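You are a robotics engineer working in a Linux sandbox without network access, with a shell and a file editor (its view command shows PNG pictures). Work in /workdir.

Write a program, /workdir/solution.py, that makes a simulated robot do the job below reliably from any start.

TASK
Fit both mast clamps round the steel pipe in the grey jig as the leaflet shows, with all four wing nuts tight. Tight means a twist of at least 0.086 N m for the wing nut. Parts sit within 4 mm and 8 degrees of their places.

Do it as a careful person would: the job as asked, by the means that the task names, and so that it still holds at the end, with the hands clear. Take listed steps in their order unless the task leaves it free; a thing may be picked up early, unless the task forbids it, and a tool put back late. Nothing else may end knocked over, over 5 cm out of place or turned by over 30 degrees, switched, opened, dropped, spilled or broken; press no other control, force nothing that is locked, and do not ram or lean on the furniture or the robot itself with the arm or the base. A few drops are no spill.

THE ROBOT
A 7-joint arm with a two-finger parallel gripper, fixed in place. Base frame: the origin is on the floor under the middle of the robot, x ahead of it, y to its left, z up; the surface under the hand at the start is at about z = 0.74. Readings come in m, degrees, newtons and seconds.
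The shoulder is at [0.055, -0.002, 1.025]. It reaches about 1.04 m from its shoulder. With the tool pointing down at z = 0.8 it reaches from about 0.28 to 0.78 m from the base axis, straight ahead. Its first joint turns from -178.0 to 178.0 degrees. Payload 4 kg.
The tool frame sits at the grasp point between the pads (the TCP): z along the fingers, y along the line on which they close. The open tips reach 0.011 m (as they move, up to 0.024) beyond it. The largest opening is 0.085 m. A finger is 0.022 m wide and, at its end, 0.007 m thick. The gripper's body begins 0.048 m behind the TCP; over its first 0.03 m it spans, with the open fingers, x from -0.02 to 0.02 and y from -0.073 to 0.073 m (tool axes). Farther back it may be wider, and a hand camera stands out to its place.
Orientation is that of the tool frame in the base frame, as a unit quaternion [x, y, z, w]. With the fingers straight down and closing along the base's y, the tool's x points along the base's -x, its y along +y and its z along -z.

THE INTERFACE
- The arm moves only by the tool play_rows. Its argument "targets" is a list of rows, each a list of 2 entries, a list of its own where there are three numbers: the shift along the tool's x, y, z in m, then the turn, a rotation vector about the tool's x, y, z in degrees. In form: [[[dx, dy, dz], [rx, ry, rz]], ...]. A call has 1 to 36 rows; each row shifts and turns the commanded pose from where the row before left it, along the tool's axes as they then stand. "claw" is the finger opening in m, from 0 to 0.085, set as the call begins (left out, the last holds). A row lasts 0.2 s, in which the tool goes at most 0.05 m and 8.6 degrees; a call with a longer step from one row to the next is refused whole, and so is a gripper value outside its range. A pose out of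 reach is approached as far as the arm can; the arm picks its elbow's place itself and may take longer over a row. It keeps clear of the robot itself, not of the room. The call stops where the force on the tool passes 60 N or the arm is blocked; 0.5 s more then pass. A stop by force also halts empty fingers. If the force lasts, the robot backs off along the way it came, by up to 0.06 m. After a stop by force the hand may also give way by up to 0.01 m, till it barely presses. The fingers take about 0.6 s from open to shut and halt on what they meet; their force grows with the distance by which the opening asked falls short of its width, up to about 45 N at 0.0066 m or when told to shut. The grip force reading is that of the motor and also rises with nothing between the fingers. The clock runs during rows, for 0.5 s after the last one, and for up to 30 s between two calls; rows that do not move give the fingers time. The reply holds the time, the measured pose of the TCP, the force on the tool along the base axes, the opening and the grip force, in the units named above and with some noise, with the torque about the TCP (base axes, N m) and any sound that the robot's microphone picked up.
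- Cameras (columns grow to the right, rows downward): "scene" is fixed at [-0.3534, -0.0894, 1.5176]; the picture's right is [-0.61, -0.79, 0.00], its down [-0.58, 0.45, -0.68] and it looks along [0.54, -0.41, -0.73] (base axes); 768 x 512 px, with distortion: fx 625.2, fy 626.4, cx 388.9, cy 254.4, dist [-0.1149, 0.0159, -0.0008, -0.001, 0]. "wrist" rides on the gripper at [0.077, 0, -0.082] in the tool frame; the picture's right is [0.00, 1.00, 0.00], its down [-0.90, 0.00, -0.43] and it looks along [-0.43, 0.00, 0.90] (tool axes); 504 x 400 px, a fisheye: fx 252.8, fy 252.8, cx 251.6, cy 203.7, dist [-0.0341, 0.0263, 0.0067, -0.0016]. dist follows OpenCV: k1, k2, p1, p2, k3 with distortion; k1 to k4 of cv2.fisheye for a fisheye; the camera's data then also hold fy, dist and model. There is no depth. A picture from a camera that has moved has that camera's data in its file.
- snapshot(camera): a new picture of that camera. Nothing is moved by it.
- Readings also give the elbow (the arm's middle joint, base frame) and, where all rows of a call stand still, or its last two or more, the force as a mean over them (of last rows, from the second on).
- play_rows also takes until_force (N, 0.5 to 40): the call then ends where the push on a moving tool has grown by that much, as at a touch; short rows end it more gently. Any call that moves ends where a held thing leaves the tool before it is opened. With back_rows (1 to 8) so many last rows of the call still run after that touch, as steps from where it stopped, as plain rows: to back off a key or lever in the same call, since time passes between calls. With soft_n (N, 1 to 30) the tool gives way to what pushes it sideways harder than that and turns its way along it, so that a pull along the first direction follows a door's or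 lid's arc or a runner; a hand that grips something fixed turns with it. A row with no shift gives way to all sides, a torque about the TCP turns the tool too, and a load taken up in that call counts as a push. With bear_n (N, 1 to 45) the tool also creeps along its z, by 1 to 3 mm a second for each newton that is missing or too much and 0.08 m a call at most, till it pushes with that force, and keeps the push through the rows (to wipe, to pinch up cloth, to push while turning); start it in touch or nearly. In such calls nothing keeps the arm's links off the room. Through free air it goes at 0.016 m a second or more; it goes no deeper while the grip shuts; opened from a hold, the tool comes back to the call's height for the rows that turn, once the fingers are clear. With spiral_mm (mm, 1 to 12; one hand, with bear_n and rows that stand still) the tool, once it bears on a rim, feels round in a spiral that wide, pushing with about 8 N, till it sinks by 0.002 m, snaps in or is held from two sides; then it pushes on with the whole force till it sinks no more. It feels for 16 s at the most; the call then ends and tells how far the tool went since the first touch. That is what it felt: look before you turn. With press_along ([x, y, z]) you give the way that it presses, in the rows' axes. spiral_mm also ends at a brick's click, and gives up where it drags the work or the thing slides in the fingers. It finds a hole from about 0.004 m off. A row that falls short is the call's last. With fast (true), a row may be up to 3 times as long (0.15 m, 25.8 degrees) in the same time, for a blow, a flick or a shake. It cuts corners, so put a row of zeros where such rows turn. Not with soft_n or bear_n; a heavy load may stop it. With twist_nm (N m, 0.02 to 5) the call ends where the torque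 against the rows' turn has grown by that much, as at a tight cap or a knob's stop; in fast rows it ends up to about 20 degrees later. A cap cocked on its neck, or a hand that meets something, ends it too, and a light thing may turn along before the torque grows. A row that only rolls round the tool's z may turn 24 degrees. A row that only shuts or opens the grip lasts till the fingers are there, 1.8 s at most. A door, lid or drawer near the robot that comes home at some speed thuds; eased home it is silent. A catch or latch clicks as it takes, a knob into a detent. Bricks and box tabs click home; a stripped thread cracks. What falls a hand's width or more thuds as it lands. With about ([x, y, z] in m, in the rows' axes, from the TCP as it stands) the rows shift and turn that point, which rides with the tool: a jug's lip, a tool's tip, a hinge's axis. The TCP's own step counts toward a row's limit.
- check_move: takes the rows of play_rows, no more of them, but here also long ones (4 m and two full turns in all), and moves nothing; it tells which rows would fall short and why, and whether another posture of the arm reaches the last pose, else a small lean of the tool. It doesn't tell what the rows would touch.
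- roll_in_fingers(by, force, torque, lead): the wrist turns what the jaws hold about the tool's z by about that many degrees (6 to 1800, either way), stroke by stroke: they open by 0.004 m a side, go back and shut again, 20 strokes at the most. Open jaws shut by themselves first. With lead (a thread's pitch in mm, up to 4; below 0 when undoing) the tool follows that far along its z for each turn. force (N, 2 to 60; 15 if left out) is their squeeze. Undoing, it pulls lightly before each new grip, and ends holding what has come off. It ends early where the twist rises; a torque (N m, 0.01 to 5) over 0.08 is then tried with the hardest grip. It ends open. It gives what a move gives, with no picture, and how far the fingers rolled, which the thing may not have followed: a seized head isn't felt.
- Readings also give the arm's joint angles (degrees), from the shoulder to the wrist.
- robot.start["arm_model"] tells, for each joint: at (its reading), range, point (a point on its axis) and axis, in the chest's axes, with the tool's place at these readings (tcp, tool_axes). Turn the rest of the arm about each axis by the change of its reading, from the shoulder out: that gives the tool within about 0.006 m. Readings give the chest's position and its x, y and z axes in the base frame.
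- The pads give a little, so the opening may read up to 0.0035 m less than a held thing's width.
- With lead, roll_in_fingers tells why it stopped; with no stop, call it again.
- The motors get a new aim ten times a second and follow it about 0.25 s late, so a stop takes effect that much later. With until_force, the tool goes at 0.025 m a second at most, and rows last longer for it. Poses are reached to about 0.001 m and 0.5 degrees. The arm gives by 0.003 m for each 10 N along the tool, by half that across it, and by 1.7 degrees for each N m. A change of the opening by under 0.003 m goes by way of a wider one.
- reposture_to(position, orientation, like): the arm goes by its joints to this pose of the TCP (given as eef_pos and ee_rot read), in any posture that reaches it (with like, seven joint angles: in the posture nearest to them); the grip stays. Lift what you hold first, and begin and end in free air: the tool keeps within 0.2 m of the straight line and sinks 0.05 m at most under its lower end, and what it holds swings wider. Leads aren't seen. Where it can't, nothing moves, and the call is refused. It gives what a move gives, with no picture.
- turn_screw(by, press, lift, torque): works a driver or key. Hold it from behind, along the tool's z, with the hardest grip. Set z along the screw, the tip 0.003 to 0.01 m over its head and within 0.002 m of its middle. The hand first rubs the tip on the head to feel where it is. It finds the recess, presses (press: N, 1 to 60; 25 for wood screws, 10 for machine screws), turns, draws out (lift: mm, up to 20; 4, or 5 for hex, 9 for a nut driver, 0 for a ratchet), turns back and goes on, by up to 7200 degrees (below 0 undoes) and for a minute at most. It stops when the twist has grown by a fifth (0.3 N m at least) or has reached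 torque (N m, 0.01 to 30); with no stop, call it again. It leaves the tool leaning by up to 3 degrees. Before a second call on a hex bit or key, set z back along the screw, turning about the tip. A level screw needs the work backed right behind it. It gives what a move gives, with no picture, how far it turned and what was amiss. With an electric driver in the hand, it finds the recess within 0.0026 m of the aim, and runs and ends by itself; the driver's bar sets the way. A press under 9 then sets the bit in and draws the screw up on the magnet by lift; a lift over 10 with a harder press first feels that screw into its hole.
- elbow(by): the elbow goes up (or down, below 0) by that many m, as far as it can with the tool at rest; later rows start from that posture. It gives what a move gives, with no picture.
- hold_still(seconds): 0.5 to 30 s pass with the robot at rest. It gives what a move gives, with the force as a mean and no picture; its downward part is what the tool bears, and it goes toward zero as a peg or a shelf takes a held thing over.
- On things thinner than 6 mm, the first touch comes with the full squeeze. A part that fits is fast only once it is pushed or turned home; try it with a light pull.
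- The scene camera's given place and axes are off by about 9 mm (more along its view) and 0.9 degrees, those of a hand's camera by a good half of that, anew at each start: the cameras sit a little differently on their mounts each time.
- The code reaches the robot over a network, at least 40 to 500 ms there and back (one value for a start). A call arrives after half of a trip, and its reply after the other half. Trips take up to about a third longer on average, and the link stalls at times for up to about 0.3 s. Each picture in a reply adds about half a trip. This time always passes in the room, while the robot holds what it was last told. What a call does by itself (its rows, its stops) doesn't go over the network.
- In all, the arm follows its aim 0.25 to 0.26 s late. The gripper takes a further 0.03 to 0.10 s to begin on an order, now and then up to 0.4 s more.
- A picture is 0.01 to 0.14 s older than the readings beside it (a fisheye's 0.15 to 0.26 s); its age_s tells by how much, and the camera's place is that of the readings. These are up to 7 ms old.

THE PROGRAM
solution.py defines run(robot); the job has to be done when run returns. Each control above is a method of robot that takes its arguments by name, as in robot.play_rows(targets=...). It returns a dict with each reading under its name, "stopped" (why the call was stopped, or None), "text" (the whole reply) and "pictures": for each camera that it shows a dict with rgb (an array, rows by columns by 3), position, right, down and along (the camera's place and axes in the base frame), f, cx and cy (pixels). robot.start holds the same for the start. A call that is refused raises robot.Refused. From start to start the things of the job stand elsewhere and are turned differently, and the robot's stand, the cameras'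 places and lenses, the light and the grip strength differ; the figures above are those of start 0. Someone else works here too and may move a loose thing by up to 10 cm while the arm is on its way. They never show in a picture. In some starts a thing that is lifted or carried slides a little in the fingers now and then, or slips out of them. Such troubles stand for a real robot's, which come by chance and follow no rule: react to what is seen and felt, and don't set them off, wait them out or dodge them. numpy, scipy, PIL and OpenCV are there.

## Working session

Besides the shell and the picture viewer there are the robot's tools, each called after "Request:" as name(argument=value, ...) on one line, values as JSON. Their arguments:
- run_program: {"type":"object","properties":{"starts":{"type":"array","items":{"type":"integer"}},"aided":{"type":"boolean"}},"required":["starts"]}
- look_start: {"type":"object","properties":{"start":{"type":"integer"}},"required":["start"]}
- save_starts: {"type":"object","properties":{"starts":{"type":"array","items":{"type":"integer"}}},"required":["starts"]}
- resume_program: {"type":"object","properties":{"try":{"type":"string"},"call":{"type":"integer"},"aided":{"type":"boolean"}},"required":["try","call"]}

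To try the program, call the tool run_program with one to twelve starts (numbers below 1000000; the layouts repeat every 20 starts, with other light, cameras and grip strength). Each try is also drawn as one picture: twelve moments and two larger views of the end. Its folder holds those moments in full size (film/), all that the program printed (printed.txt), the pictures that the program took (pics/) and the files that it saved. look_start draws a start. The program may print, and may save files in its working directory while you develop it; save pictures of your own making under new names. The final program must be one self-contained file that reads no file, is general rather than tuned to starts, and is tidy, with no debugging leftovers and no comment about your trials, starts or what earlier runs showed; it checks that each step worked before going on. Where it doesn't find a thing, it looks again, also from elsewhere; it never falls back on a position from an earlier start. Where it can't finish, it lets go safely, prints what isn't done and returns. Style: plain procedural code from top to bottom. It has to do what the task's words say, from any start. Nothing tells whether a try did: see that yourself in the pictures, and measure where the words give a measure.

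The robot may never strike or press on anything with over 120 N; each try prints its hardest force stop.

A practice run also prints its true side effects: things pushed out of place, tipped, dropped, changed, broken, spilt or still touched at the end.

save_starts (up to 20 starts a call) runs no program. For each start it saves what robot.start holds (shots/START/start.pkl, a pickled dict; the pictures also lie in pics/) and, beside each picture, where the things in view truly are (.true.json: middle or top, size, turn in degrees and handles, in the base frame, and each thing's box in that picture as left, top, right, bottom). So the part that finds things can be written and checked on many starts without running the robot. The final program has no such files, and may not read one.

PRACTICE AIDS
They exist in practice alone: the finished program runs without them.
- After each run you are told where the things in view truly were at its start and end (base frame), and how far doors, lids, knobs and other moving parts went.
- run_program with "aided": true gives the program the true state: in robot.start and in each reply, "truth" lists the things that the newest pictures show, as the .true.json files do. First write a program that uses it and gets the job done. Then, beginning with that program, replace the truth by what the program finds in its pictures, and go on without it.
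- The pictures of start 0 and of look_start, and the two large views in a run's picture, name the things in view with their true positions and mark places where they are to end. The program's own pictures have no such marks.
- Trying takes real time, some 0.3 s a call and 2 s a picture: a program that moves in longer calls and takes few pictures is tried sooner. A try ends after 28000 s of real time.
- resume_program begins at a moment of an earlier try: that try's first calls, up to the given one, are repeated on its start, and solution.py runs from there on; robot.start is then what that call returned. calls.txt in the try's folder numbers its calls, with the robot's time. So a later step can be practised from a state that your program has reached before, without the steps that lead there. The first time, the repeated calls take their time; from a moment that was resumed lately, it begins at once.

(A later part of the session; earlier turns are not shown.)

```bash
cd /workdir && cat src/c_vision.py src/d_find.py
```

```text
# ---------------------------------------------------------------- pictures

def make_view(picture, reply):
    """A wrist picture with its colour measures and the pose of the tool that took it."""
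    view = SimpleNamespace(lens=picture, opening=reply["opening"], tcp=np.array(reply["eef_pos"]),
                           tool=Rotation.from_quat(reply["ee_rot"]).as_matrix())
    u, _, v = np.linalg.svd(np.column_stack([picture["right"], picture["down"], picture["along"]]))
    view.axes = u @ v
    red, green, blue = np.log(picture["rgb"].astype(np.float32) + 10).transpose(2, 0, 1)
    view.colour = np.dstack([(red + green + blue) / 3, red - green, green - blue])
    return with_slopes(view)


def with_slopes(view):
    view.slopes = {}
    for blur in (1.0, 2.0):
        smooth = cv2.GaussianBlur(view.colour * CHANNEL_WEIGHT, (0, 0), blur) * blur / 8
        dx, dy = cv2.Sobel(smooth, -1, 1, 0), cv2.Sobel(smooth, -1, 0, 1)
        view.slopes[blur] = np.dstack([(dx * dx).sum(2), (dx * dy).sum(2), (dy * dy).sum(2)])
    return view


CHANNEL_WEIGHT = np.array([0.7, 1.0, 1.4], np.float32)


def mask_hand(view):
    """Marks the pixels that show the room: inside the lens's circle and not covered by the hand."""
    height, width = view.colour.shape[:2]
    hidden = np.zeros((height, width), np.uint8)
    grid = np.array(list(product(np.linspace(0, 1, 4), repeat=3)))
    for low, high in hand_boxes(view.opening)[:11]:
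        corners = project(view, view.tcp + (low + grid * (high - low)) @ view.tool.T)
        cv2.fillConvexPoly(hidden, cv2.convexHull(np.round(corners).astype(np.int32)), 1)
    margin = 3 if S.calibrated else 31
    view.free = 1 - cv2.dilate(hidden, np.ones((margin, margin), np.uint8))
    rows, columns = np.mgrid[:height, :width]
    view.free[np.hypot(columns - view.lens["cx"], rows - view.lens["cy"]) > 1.12 * view.lens["f"]] = 0
    view.free[:2], view.free[-2:], view.free[:, :2], view.free[:, -2:] = 0, 0, 0, 0
    return view


def look():
    """Takes a wrist picture with the arm at rest."""
    must(rest(1))
    shot = S.robot.snapshot(camera="wrist")
    keep(shot)
    return mask_hand(make_view(shot["pictures"]["wrist"], S.reply))


def eye(view):
    return view.tcp + view.axes @ S.mount[:3]


def project(view, points):
    x, y, z = np.moveaxis((points - eye(view)) @ (view.axes @ Rotation.from_rotvec(S.mount[3:]).as_matrix()), -1, 0)
    off_axis = np.hypot(x, y) + 1e-12
    angle = np.minimum(np.arctan2(off_axis, z), 1.4)
    scale = angle * np.polyval([*view.lens["dist"][::-1], 1], angle ** 2) / off_axis
    return np.stack([view.lens["cx"] + view.lens["f"] * scale * x, view.lens["cy"] + view.lens["fy"] * scale * y], -1)


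def pick_pixels(image, pixels, mode=cv2.INTER_LINEAR):
    grid = pixels.astype(np.float32).reshape(-1, pixels.shape[-2], 2)
    return cv2.remap(image, grid, None, mode).reshape(pixels.shape[:-1] + image.shape[2:])


def outline(view, item, edges):
    """The edge points of a thing that show in a view (in its own axes), their pixels and normals there."""
    to_eye = unit((eye(view) - item.p) @ item.R - edges[:, :3])
    points = edges[:, :3] + edges[:, 12:] * unit(np.cross(edges[:, 3:6], to_eye))
    shows = np.maximum((edges[:, 6:9] * to_eye).sum(1), (edges[:, 9:12] * to_eye).sum(1)) > 0.02
    shows = (shows | (edges[:, 12] != 0)) & (np.abs((edges[:, 3:6] * to_eye).sum(1)) < 0.93)
    points, tangents = points[shows], edges[shows, 3:6]
    pixels = project(view, item.p + points @ item.R.T)
    along = unit(project(view, item.p + (points + 1e-4 * tangents) @ item.R.T) - pixels)
    return points, pixels, along[:, ::-1] * [1, -1]


def edge_match(view, pixels, normals, blur):
    """For each pixel: how well an edge with this normal is there (0 to 1), and whether it can be seen."""
    xx, xy, yy = np.moveaxis(pick_pixels(view.slopes[blur], pixels), -1, 0)
    nx, ny = normals.T
    across = np.maximum(xx * nx * nx + 2 * xy * nx * ny + yy * ny * ny, 0)
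    seen = pick_pixels(view.free, pixels, cv2.INTER_NEAREST)
    return seen * np.tanh(np.sqrt(across) / 0.07) * (across / (xx + yy + 1e-9)) ** 2, seen


def agreement(views, item, shifts=np.zeros((1, 3)), blur=1.0, edges=None):
    """How well a thing's edges show in the views (0 to 1), for each of several shifts of it."""
    total, count = np.zeros(len(shifts)), np.zeros(len(shifts))
    for view in views:
        points, _, normals = outline(view, item, EDGES[item.kind] if edges is None else edges)
        match, seen = edge_match(view, project(view, item.p + points @ item.R.T + shifts[:, None]), normals, blur)
        total += match.sum(1)
        count += np.maximum(seen.sum(1), 0.5 * len(points) / len(views))
    return total / count


def edge_offsets(view, pixels, normals, reach):
    """How far along each normal the nearest strong edge lies, in pixels, and how much to trust it."""
    steps = np.arange(-reach - 2, reach + 2.1, 0.5)
    profile = pick_pixels(view.colour, pixels[:, None] + steps[:, None] * normals[:, None], cv2.INTER_CUBIC)
    slope = np.linalg.norm(ndimage.gaussian_filter1d(profile * CHANNEL_WEIGHT, 1.2, axis=1, order=1), axis=2) * 2
    peak = (slope >= np.roll(slope, 1, 1)) & (slope >= np.roll(slope, -1, 1)) & (np.abs(steps) <= reach)
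    merit = peak * np.tanh(slope / 0.12) * np.exp(-(steps / reach) ** 2)
    row, best = np.arange(len(pixels)), np.clip(merit.argmax(1), 1, len(steps) - 2)
    before, at, after = slope[row, best - 1], slope[row, best], slope[row, best + 1]
    offset = steps[best] + 0.25 * np.clip((after - before) / (2 * at - before - after + 1e-9), -1, 1)
    found = pixels + offset[:, None] * normals
    return offset, (merit[row, best] > 0) * edge_match(view, found, normals, 1.0)[0]


def fit_edges(views, item, freedom, reaches=(4, 3, 2, 1.5, 1.5), edges=None, mount=None):
    """Moves a thing so that its edges lie on those in the views. Each row of freedom is a way it may
    move, as large as is likely: a shift in m and a turn in degrees. With mount, the camera may move too."""
    edges = EDGES[item.kind] if edges is None else edges
    p, R, mount0, ways = item.p, item.R, S.mount, len(freedom)

    def apply(x):
        change = x[:ways] @ freedom
        item.p, item.R = p + change[:3], spin(change[3:]) @ R
        if mount is not None:
            S.mount = mount0 + x[ways:] * mount

    x = np.zeros(ways + (0 if mount is None else 6))
    for reach in reaches:
        pairs = []
        for view in views:
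            points, pixels, normals = outline(view, item, edges)
            offset, trust = edge_offsets(view, pixels, normals, reach)
            pairs.append((view, points, normals, pixels + offset[:, None] * normals, trust))
        trust = np.concatenate([pair[4] for pair in pairs])

        def misses(x):
            apply(x)
            return np.concatenate([((project(view, item.p + points @ item.R.T) - found) * normals).sum(1)
                                   for view, points, normals, found, _ in pairs])

        miss = misses(x)
        slope = np.column_stack([(misses(x + 0.01 * way) - miss) / 0.01 for way in np.eye(len(x))])
        step = np.zeros(len(x))
        for _ in range(5):
            weight = trust / (1 + ((miss + slope @ step) / (0.35 * reach)) ** 2)
            step = -np.linalg.solve(slope.T * weight @ slope + np.eye(len(x)), slope.T * weight @ miss + x)
        x = x + step
        apply(x)
    item.score = agreement(views, item, edges=edges)[0]
    return item


def loose(across=0.01, up=0.0, yaw=5.0, tilt=0.0):
    """The freedom of a thing that lies somewhere."""
    sizes = np.array([across, across, up, tilt, tilt, yaw])
    return np.diag(sizes)[sizes > 0]


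# ---------------------------------------------------------------- finding things

# For each kind: its colour, the map's cell size, the turn after which it looks the same, the least score to believe.
LOOKS = {"jig": ("grey", 0.005, 180, 0.4), "leaflet": ("grey", 0.008, 360, 0.3),
         "tray": ("red", 0.005, 180, 0.3), "pipe tray": ("red", 0.005, 180, 0.3),
         "pipe": ("grey", 0.004, 180, 0.3), "bolt": ("brass", 0.002, 360, 0.35),
         "saddle": ("brass", 0.003, 180, 0.35), "nut": ("brass", 0.002, 180, 0.2)}
# The ways a part can lie, the usual one first.
RESTS = {"bolt": [spin(90 * Y)], "saddle": [np.eye(3), spin(90 * X), spin(180 * X)], "nut": [np.eye(3)]}


def learn_wood(views):
    colours = np.vstack([view.colour[view.free > 0] for view in views])
    S.wood = np.median(colours[(colours[:, 2] > 0.15) & (colours[:, 1] > 0) & (colours[:, 1] < 0.45)], axis=0)


def stuff(view, name):
    """How much each pixel looks like brass, red, grey, cloth or bare wood (0 to 1)."""
    _, red, yellow = np.moveaxis(cv2.GaussianBlur(view.colour, (0, 0), 0.8) - S.wood, -1, 0)
    cloth = (red < -0.5) | (yellow < -0.6)
    measure = {"brass": (yellow + 0.33 * np.maximum(red, 0) - 0.05) / 0.15 - 9 * cloth, "red": (red - 0.2) / 0.15,
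               "grey": -(red + yellow + 0.2) / 0.15 - 99 * cloth, "cloth": 1.0 * cloth,
               "wood": (0.2 - np.hypot(red, yellow)) / 0.05}[name]
    return np.clip(measure, 0, 1).astype(np.float32)


def covered(view, items):
    """The pixels that these things cover."""
    mask = np.zeros(view.free.shape, np.uint8)
    for item in items:
        points = body(item)
        size = {"leaflet": 0.009, "pipe": 0.005, "jig": 0.006}.get(item.kind, 0.004)
        sizes = size * view.lens["f"] / np.linalg.norm(points - eye(view), axis=1)
        for pixel, size in zip(np.round(project(view, points)).astype(int).tolist(), np.ceil(sizes).astype(int).tolist()):
            cv2.circle(mask, pixel, size, 1, -1)
    return mask


def table_grid(centre, half, cell, z):
    steps = np.arange(-half, half + cell / 2, cell)
    x, y = np.meshgrid(centre[0] + steps, centre[1] + steps)
    return np.dstack([x, y, np.full_like(x, z)])


def mosaic(views, images, grid):
    """The images merged into one map from above; also where anything of it was seen."""
    total, weights = 0, 1e-9
    for view, image in zip(views, images):
        pixels, ray = project(view, grid), eye(view) - grid
        weight = pick_pixels(view.free, pixels, cv2.INTER_NEAREST) * (ray[..., 2] / (ray ** 2).sum(-1)) ** 4
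        total, weights = total + weight * pick_pixels(image, pixels), weights + weight
    return (total / weights).astype(np.float32), weights > 1e-3


def leaflet_pattern(yaw, cell):
    """A pattern that answers to the leaflet's foot: pale behind it, but not before it or beside it."""
    x, y, _ = np.moveaxis((table_grid((0, 0), 0.3, cell, 0) @ spin(yaw * UP)) - LEAFLET_FOOT, -1, 0)
    x, behind = abs(x), (y > 0) & (y < 0.05)
    parts = ((x < 0.21) & behind, 1), ((x < 0.21) & (y < 0) & (y > -0.03), -1), ((x > 0.22) & (x < 0.27) & behind, -1)
    return sum(sign * part / part.sum() for part, sign in parts).astype(np.float32)


def footprint(points, cell):
    """A pattern that answers to a patch of this shape with nothing like it round about."""
    ring = 3
    half = int(np.abs(points[:, :2]).max() / cell) + ring + 2
    inside = np.zeros((2 * half + 1, 2 * half + 1), np.uint8)
    inside[tuple(np.round(points[:, 1::-1] / cell).astype(int).T + half)] = 1
    inside = cv2.morphologyEx(inside, cv2.MORPH_CLOSE, np.ones((3, 3), np.uint8))
    around = cv2.dilate(inside, np.ones((2 * ring + 1, 2 * ring + 1), np.uint8)) - inside
    return (inside / inside.sum() - around / around.sum()).astype(np.float32)


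def ground(points):
    """The height of what the trays and the jig's plate offer to stand on under these points."""
    height = np.full(len(points), S.table)
    for item in S.things:
        x, y, _ = np.abs((points - item.p) @ item.R).T
        if item.kind in TRAY_HALF:
            height[(x < TRAY_HALF[item.kind][0]) & (y < TRAY_HALF[item.kind][1])] = S.table + TRAY_FLOOR
        if item.kind == "jig":
            height[(x < 0.11) & (y < 0.055)] = S.table + PLATE_TOP
    return height


def guesses(views, images, kind, lie, centre, half, count):
    """The likeliest poses of a thing that lies this way, judged by its colour alone."""
    _, cell, period, _ = LOOKS[kind]
    points = SOLID[kind] @ lie.T
    height = max(0, -points[:, 2].min())
    seen_at = {"bolt": 0.016, "pipe": 0.026, "saddle": 0.018, "nut": 0.011}.get(kind, 0.008)
    grid = table_grid(centre, half, cell, S.table + seen_at)
    plan, _ = mosaic(views, images, grid)
    yaws = np.arange(0, period, 6 if cell > 0.003 else 12)
    if kind == "leaflet":
        yaws = S.middle - 90 + np.arange(-48, 49, 4)
    patterns = [leaflet_pattern(yaw, cell) if kind == "leaflet" else footprint(points @ spin(yaw * UP).T, cell) for yaw in yaws]
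    scores = np.array([cv2.filter2D(plan, -1, pattern, borderType=cv2.BORDER_CONSTANT) for pattern in patterns])
    best = scores.max(0) * (np.linalg.norm((grid - S.shoulder)[..., :2], axis=2) < 1.05)
    peaks = np.argwhere((best == ndimage.maximum_filter(best, 11)) & (best > 0.12))
    found = []
    for row, column in sorted(peaks, key=lambda at: -best[tuple(at)])[:count]:
        p = grid[row, column].copy()
        p[2] = ground(p[None])[0] + height if kind in COUNTS else S.table
        found.append(thing(kind, p, spin(yaws[scores[:, row, column].argmax()] * UP) @ lie))
    return found


def sharpen(views, item):
    """From a rough pose of a thing to the one where its edges match best."""
    across, yaws, heights, freedom = {
        "leaflet": (np.arange(-0.04, 0.041, 0.005)[:, None] * X, (-3, 0, 3), [0], loose(0.02, 0, 4)),
        "nut": (None, range(-90, 90, 15), (0, 0.003), loose(0.004, 0.002, 10, 2)),
        "saddle": (None, (-6, 0, 6), (0, 0.005), loose(0.005, 0.005, 8, 8)),
        "bolt": (None, (-6, 0, 6), (0, 0.005, 0.01), loose(0.005, 0.004, 8, 2)),
        "pipe": (None, (0,), (0, 0.003), loose(0.008, 0.003, 6, 1))}.get(item.kind, (None, (0,), [0], loose(0.01, 0, 5)))
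    steps = np.arange(-0.006, 0.0061, 0.002)
    if across is None:
        shifts = np.array(list(product(steps, steps, heights)))
    else:
        shifts = np.vstack([(across + 3 * step * Y) @ item.R.T for step in steps])
    trials = []
    for yaw in yaws:
        trial = thing(item.kind, item.p, spin(yaw * UP) @ item.R)
        scores = agreement(views, trial, shifts, 2.0)
        trial.p, trial.score = trial.p + shifts[scores.argmax()], scores.max()
        trials.append(trial)
    reaches = (3, 2, 1.5, 1.5) if item.kind in ("nut", "bolt") else (8, 6, 4, 3, 2, 1.5)
    trials = [fit_edges(views, trial, freedom, reaches) for trial in sorted(trials, key=lambda t: -t.score)[:2]]
    return max(trials, key=lambda t: t.score)


def fill(views, images, item):
    """How much of a thing's body shows its colour in the views."""
    pixels = [project(view, body(item)) for view in views]
    seen = np.array([pick_pixels(view.free, at, cv2.INTER_NEAREST) for view, at in zip(views, pixels)])
    return (seen * np.array([pick_pixels(image, at) for image, at in zip(images, pixels)])).sum() / (seen.sum() + 20)


def best_views(views, p, count=3):
    """The views that show a place from nearest by."""
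    def merit(view):
        around = p + 0.015 * np.array([X, -X, Y, -Y])
        return pick_pixels(view.free, project(view, around), cv2.INTER_NEAREST).mean() / np.linalg.norm(eye(view) - p)
    ranked = sorted(views, key=merit, reverse=True)[:count]
    return [view for view in ranked if merit(view) >= 0.6 * merit(ranked[0])]


def find(views, kind, count=1, centre=None, half=None, besides=(), lies=1):
    """Up to count things of a kind that the views show round a place, other than those besides."""
    colour, _, _, least = LOOKS[kind]
    if centre is None:
        centre, half = S.shoulder + 0.5 * heading(S.middle), 0.75
    for view in views:
        view.image = stuff(view, colour) * (1 - covered(view, besides))
    trials = []
    for lie in RESTS.get(kind, [np.eye(3)])[:lies]:
        for guess in guesses(views, [view.image for view in views], kind, lie, centre, half, 2 * count + 2):
            near = best_views(views, guess.p, 4 if kind == "leaflet" else 3)
            item = sharpen(near, guess)
            item.fill = fill(near, [view.image for view in near], item)
            item.merit = item.score * np.sqrt(item.fill)
            trials.append(item)
    found = []
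    for item in sorted(trials, key=lambda t: -t.merit):
        apart = {"nut": 0.012, "bolt": 0.03, "saddle": 0.025}.get(kind, 0.1)
        if item.merit > least and all(np.linalg.norm(middle(item) - middle(other)) > apart for other in found):
            found.append(item)
    S.trials = trials
    return found[:count]


def middle(item):
    return body(item).mean(0)


def find_trays(views, bolts):
    """Both trays; the one that the U-bolts lie in has its y pointing from their tips to their bends."""
    trays = find(views, "tray", 2)
    for index, tray in enumerate(trays):
        inside = [bolt for bolt in bolts if np.linalg.norm(middle(bolt) - tray.p) < 0.12]
        trials = [thing("pipe tray" if inside else "tray", tray.p, spin(yaw * UP) @ tray.R) for yaw in (0, 90, 180, 270)]
        if inside:
            trials = [max(trials, key=lambda t: -t.R[:, 1] @ inside[0].R[:, 2])]
        near = [in_red(view) for view in best_views(views, tray.p, 6)]
        trials = [fit_edges(near, trial, loose(0.005, 0, 2), (8, 6, 4, 3, 2, 1.5)) for trial in trials[:2]]
        trays[index] = max(trials, key=lambda t: t.score)
    return trays


def map_table(views):
    """Notes where the table is bare, with the distance to its edge or to cloth, and the space that cloth may fill."""
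    centre = S.shoulder + 0.5 * heading(S.middle)
    grid = table_grid(centre, 0.75, 0.01, S.table)
    wood, seen = mosaic(views, [np.maximum.reduce([stuff(view, name) for name in ("wood", "red", "brass")]) for view in views], grid)
    clear = ndimage.distance_transform_edt(seen & (wood > 0.5)) * 0.01
    S.bare = np.dstack([grid, clear])[clear > 0.04]
    images = [cv2.morphologyEx(stuff(view, "cloth"), cv2.MORPH_CLOSE, np.ones((15, 15), np.uint8)) for view in views]
    layers = []
    filled = np.ones(grid.shape[:2], bool)
    for z in np.arange(0.005, 0.13, 0.01):
        pixels = [project(view, grid + z * UP) for view in views]
        shown = np.array([pick_pixels(view.free, at, cv2.INTER_NEAREST) for view, at in zip(views, pixels)]) > 0
        cloth = np.array([pick_pixels(image, at) for image, at in zip(images, pixels)]) > 0.5
        filled = ndimage.binary_dilation(filled) & (cloth | ~shown).all(0) & shown.any(0)
        layers.append(grid[filled] + z * UP)
    S.cloth = np.insert(np.vstack(layers), 3, 0, axis=1)


def in_red(view):
    """The view with nothing in it but the outlines of what is red."""
    plain = SimpleNamespace(**vars(view))
    plain.colour = np.repeat(np.clip(view.colour[..., 1:2] - S.wood[1], 0.1, 0.45), 3, axis=2)
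    return with_slopes(plain)
```

```bash
cd /workdir && cat src/e_plan.py src/f_look.py
```

```text
# ---------------------------------------------------------------- room for the hand

CORNERS = np.array(list(product((0, 1), repeat=3)))
BOX_MARGIN = np.array([0.0012] * 2 + [0.002] * 6 + [0.004] * 2 + [0.005] * 3 + [0.015])


def others(item):
    return [other for other in S.things if other is not item]


def surroundings(without=None):
    """Points on everything in the way, with a fourth column: the berth that each is given."""
    bodies = [np.insert(body(item), 3, 0.007 if item.kind == "leaflet" else 0, axis=1) for item in others(without)]
    return np.vstack(bodies + [np.zeros((0, 4))])


def gaps(boxes, p, R, points, within):
    """For each box that rides with the tool, the distances to the points within reach of it, less their berth."""
    local = (R.T @ (points[:, :3] - p).T).astype(np.float32)
    low, high = boxes[:, 0, :, None] - within, boxes[:, 1, :, None] + within
    near = np.flatnonzero(((local > low.min(0)) & (local < high.max(0))).all(0))
    box, point = np.nonzero(((local[:, near] > low) & (local[:, near] < high)).all(1))
    at = local[:, near[point]].T
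    outside = np.maximum(np.maximum(boxes[box, 0] - at, at - boxes[box, 1]), 0)
    return box, np.linalg.norm(outside, axis=1) - points[near[point], 3]


def room(p, R, opening, points, load=None, enough=0.03):
    """How much more room than it needs the hand has at a pose, with a load given by its box."""
    boxes, margin = hand_boxes(opening), BOX_MARGIN
    if load is not None:
        boxes, margin = np.concatenate([boxes, [load]]), np.append(margin, 0.003)
    corners = p + (boxes[:, :1] + CORNERS * (boxes[:, 1:] - boxes[:, :1])) @ R.T
    above = (corners[..., 2] - ground(corners.reshape(-1, 3)).reshape(-1, 8)).min(1) - margin + 0.0007
    if above.min() < 0:
        return above.min()
    box, gap = gaps(boxes, p, R, points, enough + 0.012)
    return min((gap - margin[box]).min(initial=enough), above[2:].min(), above[:2].min() + 0.004)


def in_cloth(p, R, opening):
    """How many points of cloth the hand is in."""
    return len(gaps(hand_boxes(opening), p, R, S.cloth, 0.004)[0])


def load_box():
    if S.held is None:
        return None
    points = S.held.in_hand.p + SOLID[S.held.kind] @ S.held.in_hand.R.T
    return np.array([points.min(0), points.max(0)])


def routes(p, R):
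    """Ways to a pose, the lowest and straightest first, each as a way up, a way across and a way down."""
    for height, inward in product((0.09, 0.12, 0.15, 0.19, 0.24, 0.3), (False, True)):
        ends = [(drawn_in(np.r_[at[:2], max(at[2], S.table + height)], axes), axes) for at, axes in ((S.p, S.R), (p, R))]
        stops = ends
        if inward:
            between = S.shoulder + 0.5 * heading(azimuth(S.p) + wrap(azimuth(p) - azimuth(S.p)) / 2)
            between[2] = max(end[0][2] for end in ends)
            twist = np.clip((twist_now() + posture(p, R)[2]) / 2, -150, 150)
            stops = [ends[0], (between, with_twist(between, pointing_down(0), twist)), ends[1]]
        rise = line(S.p, S.R, *ends[0]) if np.linalg.norm(ends[0][0] - S.p) > 1e-6 else []
        descent = line(*ends[1], p, R) if np.linalg.norm(ends[1][0] - p) > 1e-6 else []
        yield rise, [pose for a, b in zip(stops, stops[1:]) for pose in arc(*a, *b)], descent


def travel(p, R, claw=None):
    """Goes to a pose, up and over whatever is in the way."""
    points, load = np.vstack([surroundings(S.held), S.cloth]), load_box()
    opening = max(S.reply["opening"], claw or 0)
    wanted = min([0.02] + [room(*pose, opening, points, load) for pose in ((S.p, S.R), (p, R))]) - 0.001
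    best = (-np.inf, None)
    for rise, across, descent in routes(p, R):
        merit = min(room(*pose, opening, points, load) for pose in across + descent[:-1])
        lowest = min(at[2] for at, _ in across)
        merit -= 0.003 * sum(not reachable(*pose) for pose in across[2:-2])
        if merit > best[0] + 0.001:
            best = (merit, rise + across + descent)
        if merit >= max(wanted, 0.012) or merit >= wanted and lowest > S.table + 0.14:
            break
    log("travel", len(best[1]), round(best[0], 4), round(wanted, 4), "top", round(max(q[2] for q, _ in best[1]), 3))
    must(follow(best[1] + [(p, R)], **({} if claw is None else {"claw": claw})))


# ---------------------------------------------------------------- grips

def grip(yaw, pitch, at, depth, width, spare, cost, final=False, lie=np.eye(3)):
    """A way to hold a part, as the tool's pose in the part's axes. With the part lying as lie turns it, the
    tool's x heads to yaw, the hand leans back by pitch, and the fingers reach depth below the point at."""
    R = pointing_down(yaw) @ spin(pitch * Y)
    side = np.sign(pitch)
    ahead = side * min(0.011, depth / np.tan(np.radians(2 * abs(pitch)) + 1e-6))
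    p = at - ahead * heading(yaw) - depth * UP - R @ [-0.011 * side, 0, finger_tip(width)]
    return SimpleNamespace(p=lie.T @ p, R=lie.T @ R, width=width, opening=min(0.085, width + spare),
                           cost=cost + abs(pitch) / 30, final=final)


def all_grips():
    grips = {kind: [] for kind in ("bolt", "pipe", "saddle", "nut")}
    for lie in (spin(90 * Y), spin(90 * Y) @ spin(180 * UP)):
        for pitch, cost in ((50, 0), (55, 0.3), (60, 0.6), (45, 0.5)):
            for inset, depth, extra in ((0.002, 0.0112, -1.5), (0.003, 0.008, 0), (0.008, 0.003, 4)):
                grips["bolt"].append(grip(180, pitch, -inset * X, depth, 0.065, 0.015, cost + extra, True, lie))
        for yaw, pitch, depth in product((0, 180), (0, 10, -10, 20, -20, 35), (0.006, 0.003)):
            grips["bolt"].append(grip(yaw, pitch, -0.0385 * X, depth, 0.065, 0.015, 2 * (depth < 0.005), False, lie))
    for yaw, pitch, rolled in product((0, 180), (0, 12, -12, 25, -25, 38), range(-45, 46, 15)):
        grips["pipe"].append(grip(yaw, pitch, 0 * X, 0.0135, 0.048, 0.024, abs(rolled) / 60, True, spin(rolled * X)))
    for yaw, pitch in product((0, 180), (0, 12, -12, 24, -24, 36, -36, 48)):
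        if abs(pitch) < 30:
            grips["saddle"].append(grip(yaw, pitch, 0 * X, 0.007 if pitch == 0 else 0.0085, 0.028, 0.017, 0, True))
        for along in (0, 0.018, -0.018):
            grips["saddle"].append(grip(yaw, pitch, along * X, 0.012, 0.028, 0.014, 1 + 30 * abs(along)))
        grips["saddle"].append(grip(yaw + 90, pitch, 0 * X, 0.012, 0.082, 0.003, 4))
        for askew in (0, 12, -12, 24, -24):
            for spare in (0.016, 0.007):
                grips["nut"].append(grip(yaw + askew, pitch, 0.007 * UP, 0.005, 0.0155, spare,
                                         abs(askew) / 20 + (spare < 0.01), pitch == 0))
        for end, depth in product((1, -1), (0.007, 0.004, 0.002)):
            grips["nut"].append(grip(yaw, pitch, np.array([end * (0.0195 if pitch == 0 else 0.016), 0, 0.0165]),
                                     depth, 0.003, 0.009, 3 - 200 * depth))
        grips["nut"].append(grip(yaw + 90, pitch, 0.015 * UP, 0.007, 0.038, 0.012, 3.5))
    return grips


GRIPS = all_grips()


def tool_pose(item, hold):
    return item.p + item.R @ hold.p, item.R @ hold.R


def effort(item, hold, points):
    """What it costs to have the hand round a part this way; infinite where it cannot be done."""
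    p, R = tool_pose(item, hold)
    if R[2, 2] > -0.45 or not reachable(p, R):
        return np.inf
    spare = 0.004
    for back, opening in ((0, hold.opening), (0, hold.width), (0.025, hold.opening)):
        spare = room(p - back * R[:, 2], R, opening, points, enough=spare)
        if spare <= 0:
            return np.inf
    stretch, bend, twist = posture(p, R)
    return (400 * (0.004 - spare) + min(8, 0.3 * in_cloth(p, R, hold.opening)) + (1 + R[2, 2])
            + 40 * max(0, stretch - 0.71) + max(0, abs(twist) - 100) / 80 + max(0, bend - 100, 20 - abs(bend)) / 20)


def free_spots(item, count=2):
    """Places on the bare table, within easy reach, with nothing near."""
    spots = S.bare
    points = np.vstack([surroundings(item), S.cloth])
    clear = np.minimum(KDTree(points[:, :2]).query(spots[:, :2])[0], spots[:, 3])
    reach = np.linalg.norm((spots[:, :3] - S.shoulder)[:, :2], axis=1)
    merit = np.minimum(clear, 0.09) - 0.2 * abs(reach - 0.55) - 0.03 * np.linalg.norm(spots[:, :3] - item.p, axis=1)
    merit[clear < 0.05] = -1
    found = []
    while len(found) < count and merit.max() > -1:
        found.append(spots[merit.argmax(), :3])
        merit[np.linalg.norm(spots[:, :3] - found[-1], axis=1) < 0.08] = -1
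    return found


def stages(item):
    """Poses in which a part may be put down to be taken anew."""
    poses = []
    rails = [tray for tray in S.things if tray.kind == "pipe tray" and item.kind == "bolt"]
    for tray, side, yaw, flip in product(rails, (1, -1), (90, 78, 102), (0, 180)):
        R = tray.R @ spin(yaw * UP) @ spin(90 * Y) @ spin(flip * UP)
        pose = thing("bolt", tray.p + tray.R @ [side * 0.05, 0.0475, RAIL_TOP + ROD] + 0.0385 * R[:, 2], R)
        if all(KDTree(body(other)).query(body(pose))[0].min() > 0.004 for other in others(item) if other is not tray):
            poses.append(pose)
    lies = RESTS.get(item.kind, [np.eye(3)])
    if item.kind == "bolt":
        lies = [lies[0], lies[0] @ spin(180 * UP)]
    for spot, lie, yaw in product(free_spots(item), lies, range(0, 360, 45)):
        height = -(SOLID[item.kind] @ lie.T)[:, 2].min()
        pose = thing(item.kind, spot + height * UP, spin((azimuth(spot) + yaw) * UP) @ lie)
        pose.p[:2] += (spot - middle(pose))[:2]
        poses.append(pose)
    return poses


def cheapest(pose, costs, points):
    """Of a part's grips, each with a cost so far, the one that comes cheapest in this pose: its cost and number."""
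    best = (np.inf, 0)
    for index in np.argsort(costs):
        if costs[index] + 0.1 >= best[0]:
            break
        best = min(best, (costs[index] + effort(pose, GRIPS[pose.kind][index], points), index))
    return best


def choose(item, goals):
    """The next grip on a part, where to take it with that, and whether that is one of the goals."""
    grips, points = GRIPS[item.kind], surroundings(item)
    own = np.array([hold.cost for hold in grips])
    there = np.full((len(grips), len(goals) or 1), np.inf)
    for index, hold in enumerate(grips):
        if hold.final:
            there[index] = [effort(goal, hold, points) for goal in goals] or 0
    direct, best = cheapest(item, own + there.min(1), points)
    plans = [(direct, best, goals[there[best].argmin()] if goals else None, True)]
    if direct > 4:
        poses = stages(item)
        here = own + [effort(item, hold, points) for hold in grips]
        onward = np.array([cheapest(pose, own + there.min(1), points)[0] for pose in poses])
        fetched = [cheapest(pose, here, points) for pose in poses]
        if direct == np.inf and not any(np.isfinite(a + b) for a, (b, _) in zip(onward, fetched)):
            ready = [pose for pose, cost in zip(poses, onward) if np.isfinite(cost)]
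            later = own + [min([effort(pose, hold, points) for pose in ready], default=np.inf) for hold in grips]
            onward = np.array([cheapest(pose, later, points)[0] for pose in poses])
        plans += [(3 + cost + after, index, pose, False) for pose, (cost, index), after in zip(poses, fetched, onward)]
    cost, best, pose, final = min(plans, key=lambda plan: plan[0])
    if cost == np.inf:
        raise Setback(f"no way to grip the {item.kind}")
    S.cost = cost
    return grips[best], pose, final


def goals_for(kind, station):
    """All the poses in which a part sits right in the jig; the station, 1 or -1, names the clamp."""
    jig = S.jig
    if kind == "pipe":
        return [thing(kind, jig.p + PIPE_AXIS * UP, jig.R @ spin(yaw * UP) @ spin(rolled * X))
                for yaw, rolled in product((0, 180), range(-45, 46, 15))]
    height, yaws = {"bolt": (BOLT_TIPS, (0, 180)), "saddle": (SADDLE_TOP, (90, -90))}[kind]
    return [thing(kind, jig.p + jig.R @ [station * POST_X, 0, height], jig.R @ spin(yaw * UP)) for yaw in yaws]


# ---------------------------------------------------------------- looking round

CAMERA = np.array([0.077, 0.0, -0.082])
COUNTS = {"pipe": 1, "saddle": 2, "bolt": 2, "nut": 4}


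def of_kind(kind):
    return [item for item in S.things if item.kind == kind]


def lookalikes(kind, without=None):
    """The known things that could be mistaken for one of this kind."""
    return [item for item in others(without) if item.kind == "leaflet" or LOOKS[item.kind][0] == LOOKS[kind][0]]


def overview(offsets, reach=0.47):
    """Pictures from high up, at these headings from the middle of the work place."""
    views = []
    for offset in sorted(offsets, reverse=wrap(azimuth(S.p) - S.middle) > 0):
        a = S.middle + offset
        p = S.shoulder + reach * heading(a)
        p[2] = S.table + 0.28
        travel(p, pointing_down(a, 35 if reach > 0.45 else 15, a + 180), claw=0.085)
        views.append(look())
    return views


def viewpoint(target, distance, twist, lean, toward):
    """The pose from which the camera has a place in full view, or None if the hand cannot be there."""
    a = azimuth(target)
    R = pointing_down(a + twist, lean, a + toward)
    p = target - R @ (CAMERA + distance * unit(np.array([-0.15, 0, 1])))
    p[2] = max(p[2], S.table + 0.075)
    near = drawn_in(p, R)
    if np.linalg.norm(near - p) < 0.06 and reachable(near, R):
        if room(near, R, 0.085, np.vstack([surroundings(S.held), S.cloth]), load_box()) > 0.012:
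            return near, R
    return None


def look_at(target, distance=0.17, avoid=None):
    """A picture of a place from as steeply above as can be. With avoid, from elsewhere than that view."""
    options = []
    for twist, lean, further in product(range(-120, 121, 30), (0, 10, 20, 30, 40), (0, 0.04, 0.09)):
        options.append((abs(twist - twist_now()) / 100 + lean / 15 + 40 * further, distance + further, twist, lean, 180))
        options += [(cost + 0.3, *same, toward) for cost, *same, _ in options[-1:] for toward in (110, -110) if lean]
    for _, *option in sorted(options):
        pose = viewpoint(target, *option)
        if pose is None:
            continue
        sight = unit(target - pose[0] - pose[1] @ CAMERA)
        if avoid is None or sight @ unit(target - eye(avoid)) < np.cos(np.radians(19)):
            travel(*pose, claw=None if S.held else 0.085)
            return look()
    raise Setback("no place to look from")


def look_twice(target, distance=0.17):
    first = look_at(target, distance)
    return [first, look_at(target, distance, first)]


def calibrate():
    """Finds the jig exactly, and with it how the camera really sits on the hand."""
    views = []
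    for twist, lean, toward, distance in ((-150, 0, 0, 0.2), (-60, 25, -60, 0.21), (-60, 25, 180, 0.18), (30, 0, 0, 0.16),
                                          (30, 30, 90, 0.22), (120, 25, 120, 0.18), (150, 0, 0, 0.24), (150, 25, -90, 0.22)):
        for share, further in product((1, 0.6, 0.3), (0, 0.05)):
            pose = viewpoint(S.jig.p + PLATE_TOP * UP, distance + further, twist * share, lean, toward)
            if pose is not None:
                travel(*pose)
                views.append(look())
                break
    fit_edges(views, S.jig, loose(0.01, 0.01, 3), (16, 10, 6, 4, 3, 2, 1.5, 1.5), mount=np.array([0.005] * 3 + [0.01] * 3))
    log("calibrated", len(views), S.mount, S.jig.p, S.jig.score)
    if len(views) < 4 or S.jig.score < 0.6:
        raise Setback("the jig does not show clearly")
    S.calibrated, S.table = True, S.jig.p[2]
    return views


def survey():
    """Finds the jig, the parts and what stands round them."""
    S.things, S.cloth, views = [], np.zeros((0, 4)), []
    for offsets in ((-40, -13, 13, 40), (-66, -27, 0, 27, 66)):
        views += overview(offsets)
        learn_wood(views)
        leaflet = find(views, "leaflet")
        jig = find(views, "jig", besides=leaflet)
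        if leaflet and jig:
            break
    if not jig:
        raise Setback("the jig was not found")
    S.jig, S.things = jig[0], leaflet + jig
    map_table(views)
    views = [mask_hand(view) for view in views + calibrate()]
    map_table(views)
    leaflet = find(views, "leaflet") or leaflet
    S.things = leaflet + jig + find(views, "tray", 2)
    for kind, count in COUNTS.items():
        S.things += find(views, kind, count, besides=lookalikes(kind))
    S.things = [item for item in S.things if item.kind != "tray"] + find_trays(views, of_kind("bolt"))
    log("survey", [(t.kind, t.p.round(3).tolist(), round(t.score, 2)) for t in S.things])


def search(kind):
    """Looks over the whole table for the parts of a kind that are not accounted for."""
    for offsets, reach in (((-40, -13, 13, 40), 0.47), ((-60, -30, 0, 30, 60), 0.4), ((-50, -25, 0, 25, 50), 0.56)):
        views = overview(offsets, reach)
        missing = COUNTS[kind] - len(of_kind(kind))
        found = find(views, kind, missing, besides=lookalikes(kind), lies=9)
        log("search", kind, [(t.p.round(3), round(t.merit, 2)) for t in found])
        if found:
            S.things += found
            return
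    raise Setback(f"a {kind} was not found")


def locate(item):
    """Finds a loose part anew from close by. Returns the views that show it."""
    for _ in range(3):
        centre = middle(item)
        views = look_twice(centre, 0.2 if item.kind == "pipe" else 0.16)
        for half in (0.06, 0.17):
            found = find(views, item.kind, 1, centre, half, lookalikes(item.kind, item), lies=9)
            if found and (half > 0.1 or found[0].merit > 0.45):
                break
        else:
            break
        item.p, item.R, item.score = found[0].p, found[0].R, found[0].score
        scores = [agreement([view], item)[0] for view in views]
        log("located", item.kind, item.p, round(found[0].merit, 2), np.round(scores, 2), versus(item))
        if np.linalg.norm(middle(item) - centre) < 0.03 and min(scores) > 0.4:
            return views
    S.things = others(item)
    raise Setback(f"the {item.kind} is not where it was")


def follow_jig(views):
    """Brings the pose of the jig, and of all that is in it, up to date."""
    jig = fit_edges(views, thing("jig", S.jig.p, S.jig.R), loose(0.003, 0, 1.5), (6, 4, 3, 2, 1.5))
    if jig.score < 0.4:
        found = find(views, "jig", 1, S.jig.p, 0.25, of_kind("leaflet"))
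        if not found:
            raise Setback("the jig does not show clearly")
        jig = found[0]
        if jig.R[:, 0] @ S.jig.R[:, 0] < 0:
            jig.R = jig.R @ spin(180 * UP)
    turn, origin = jig.R @ S.jig.R.T, S.jig.p
    log("jig", (jig.p - origin) * 1e3, turn_between(S.jig.R, jig.R)[2].round(2), round(jig.score, 2))
    for item in S.things:
        if item.fitted or item is S.jig:
            item.p, item.R = jig.p + turn @ (item.p - origin), turn @ item.R


def leg_edges(length, tips=(LEG_Y * Y, -LEG_Y * Y)):
    """The ends of a U-bolt's legs."""
    return np.vstack([np.vstack([rod_sides(tip, tip - length * UP, ROD, 0.0015), circle(tip, 0.0036, 20)]) for tip in tips])


def measure_legs(views, bolt, length):
    """Finds a U-bolt that stands in the jig by as much of its legs as shows."""
    edges = leg_edges(length)
    across, along = S.jig.R[:, 1], S.jig.R[:, 0]
    shifts = np.array([a * across + b * along for a in np.arange(-0.003, 0.0031, 0.0005) for b in (-0.0005, 0, 0.0005)])
    bolt.p = bolt.p + shifts[agreement(views, bolt, shifts, edges=edges).argmax()]
    none = np.zeros(3)
    freedom = np.array([np.r_[0.0015 * across, none], np.r_[0.0005 * along, none], np.r_[0.0005 * UP, none],
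                        np.r_[none, 1.5 * along], np.r_[none, 0.4 * UP]])
    fit_edges(views, bolt, freedom, (2, 1.5, 1.5), edges)
    log("legs", ((bolt.p - S.jig.p) @ S.jig.R * 1e3).round(1), (bolt.R[:, 2] @ S.jig.R).round(3), round(bolt.score, 2), versus(bolt))
```

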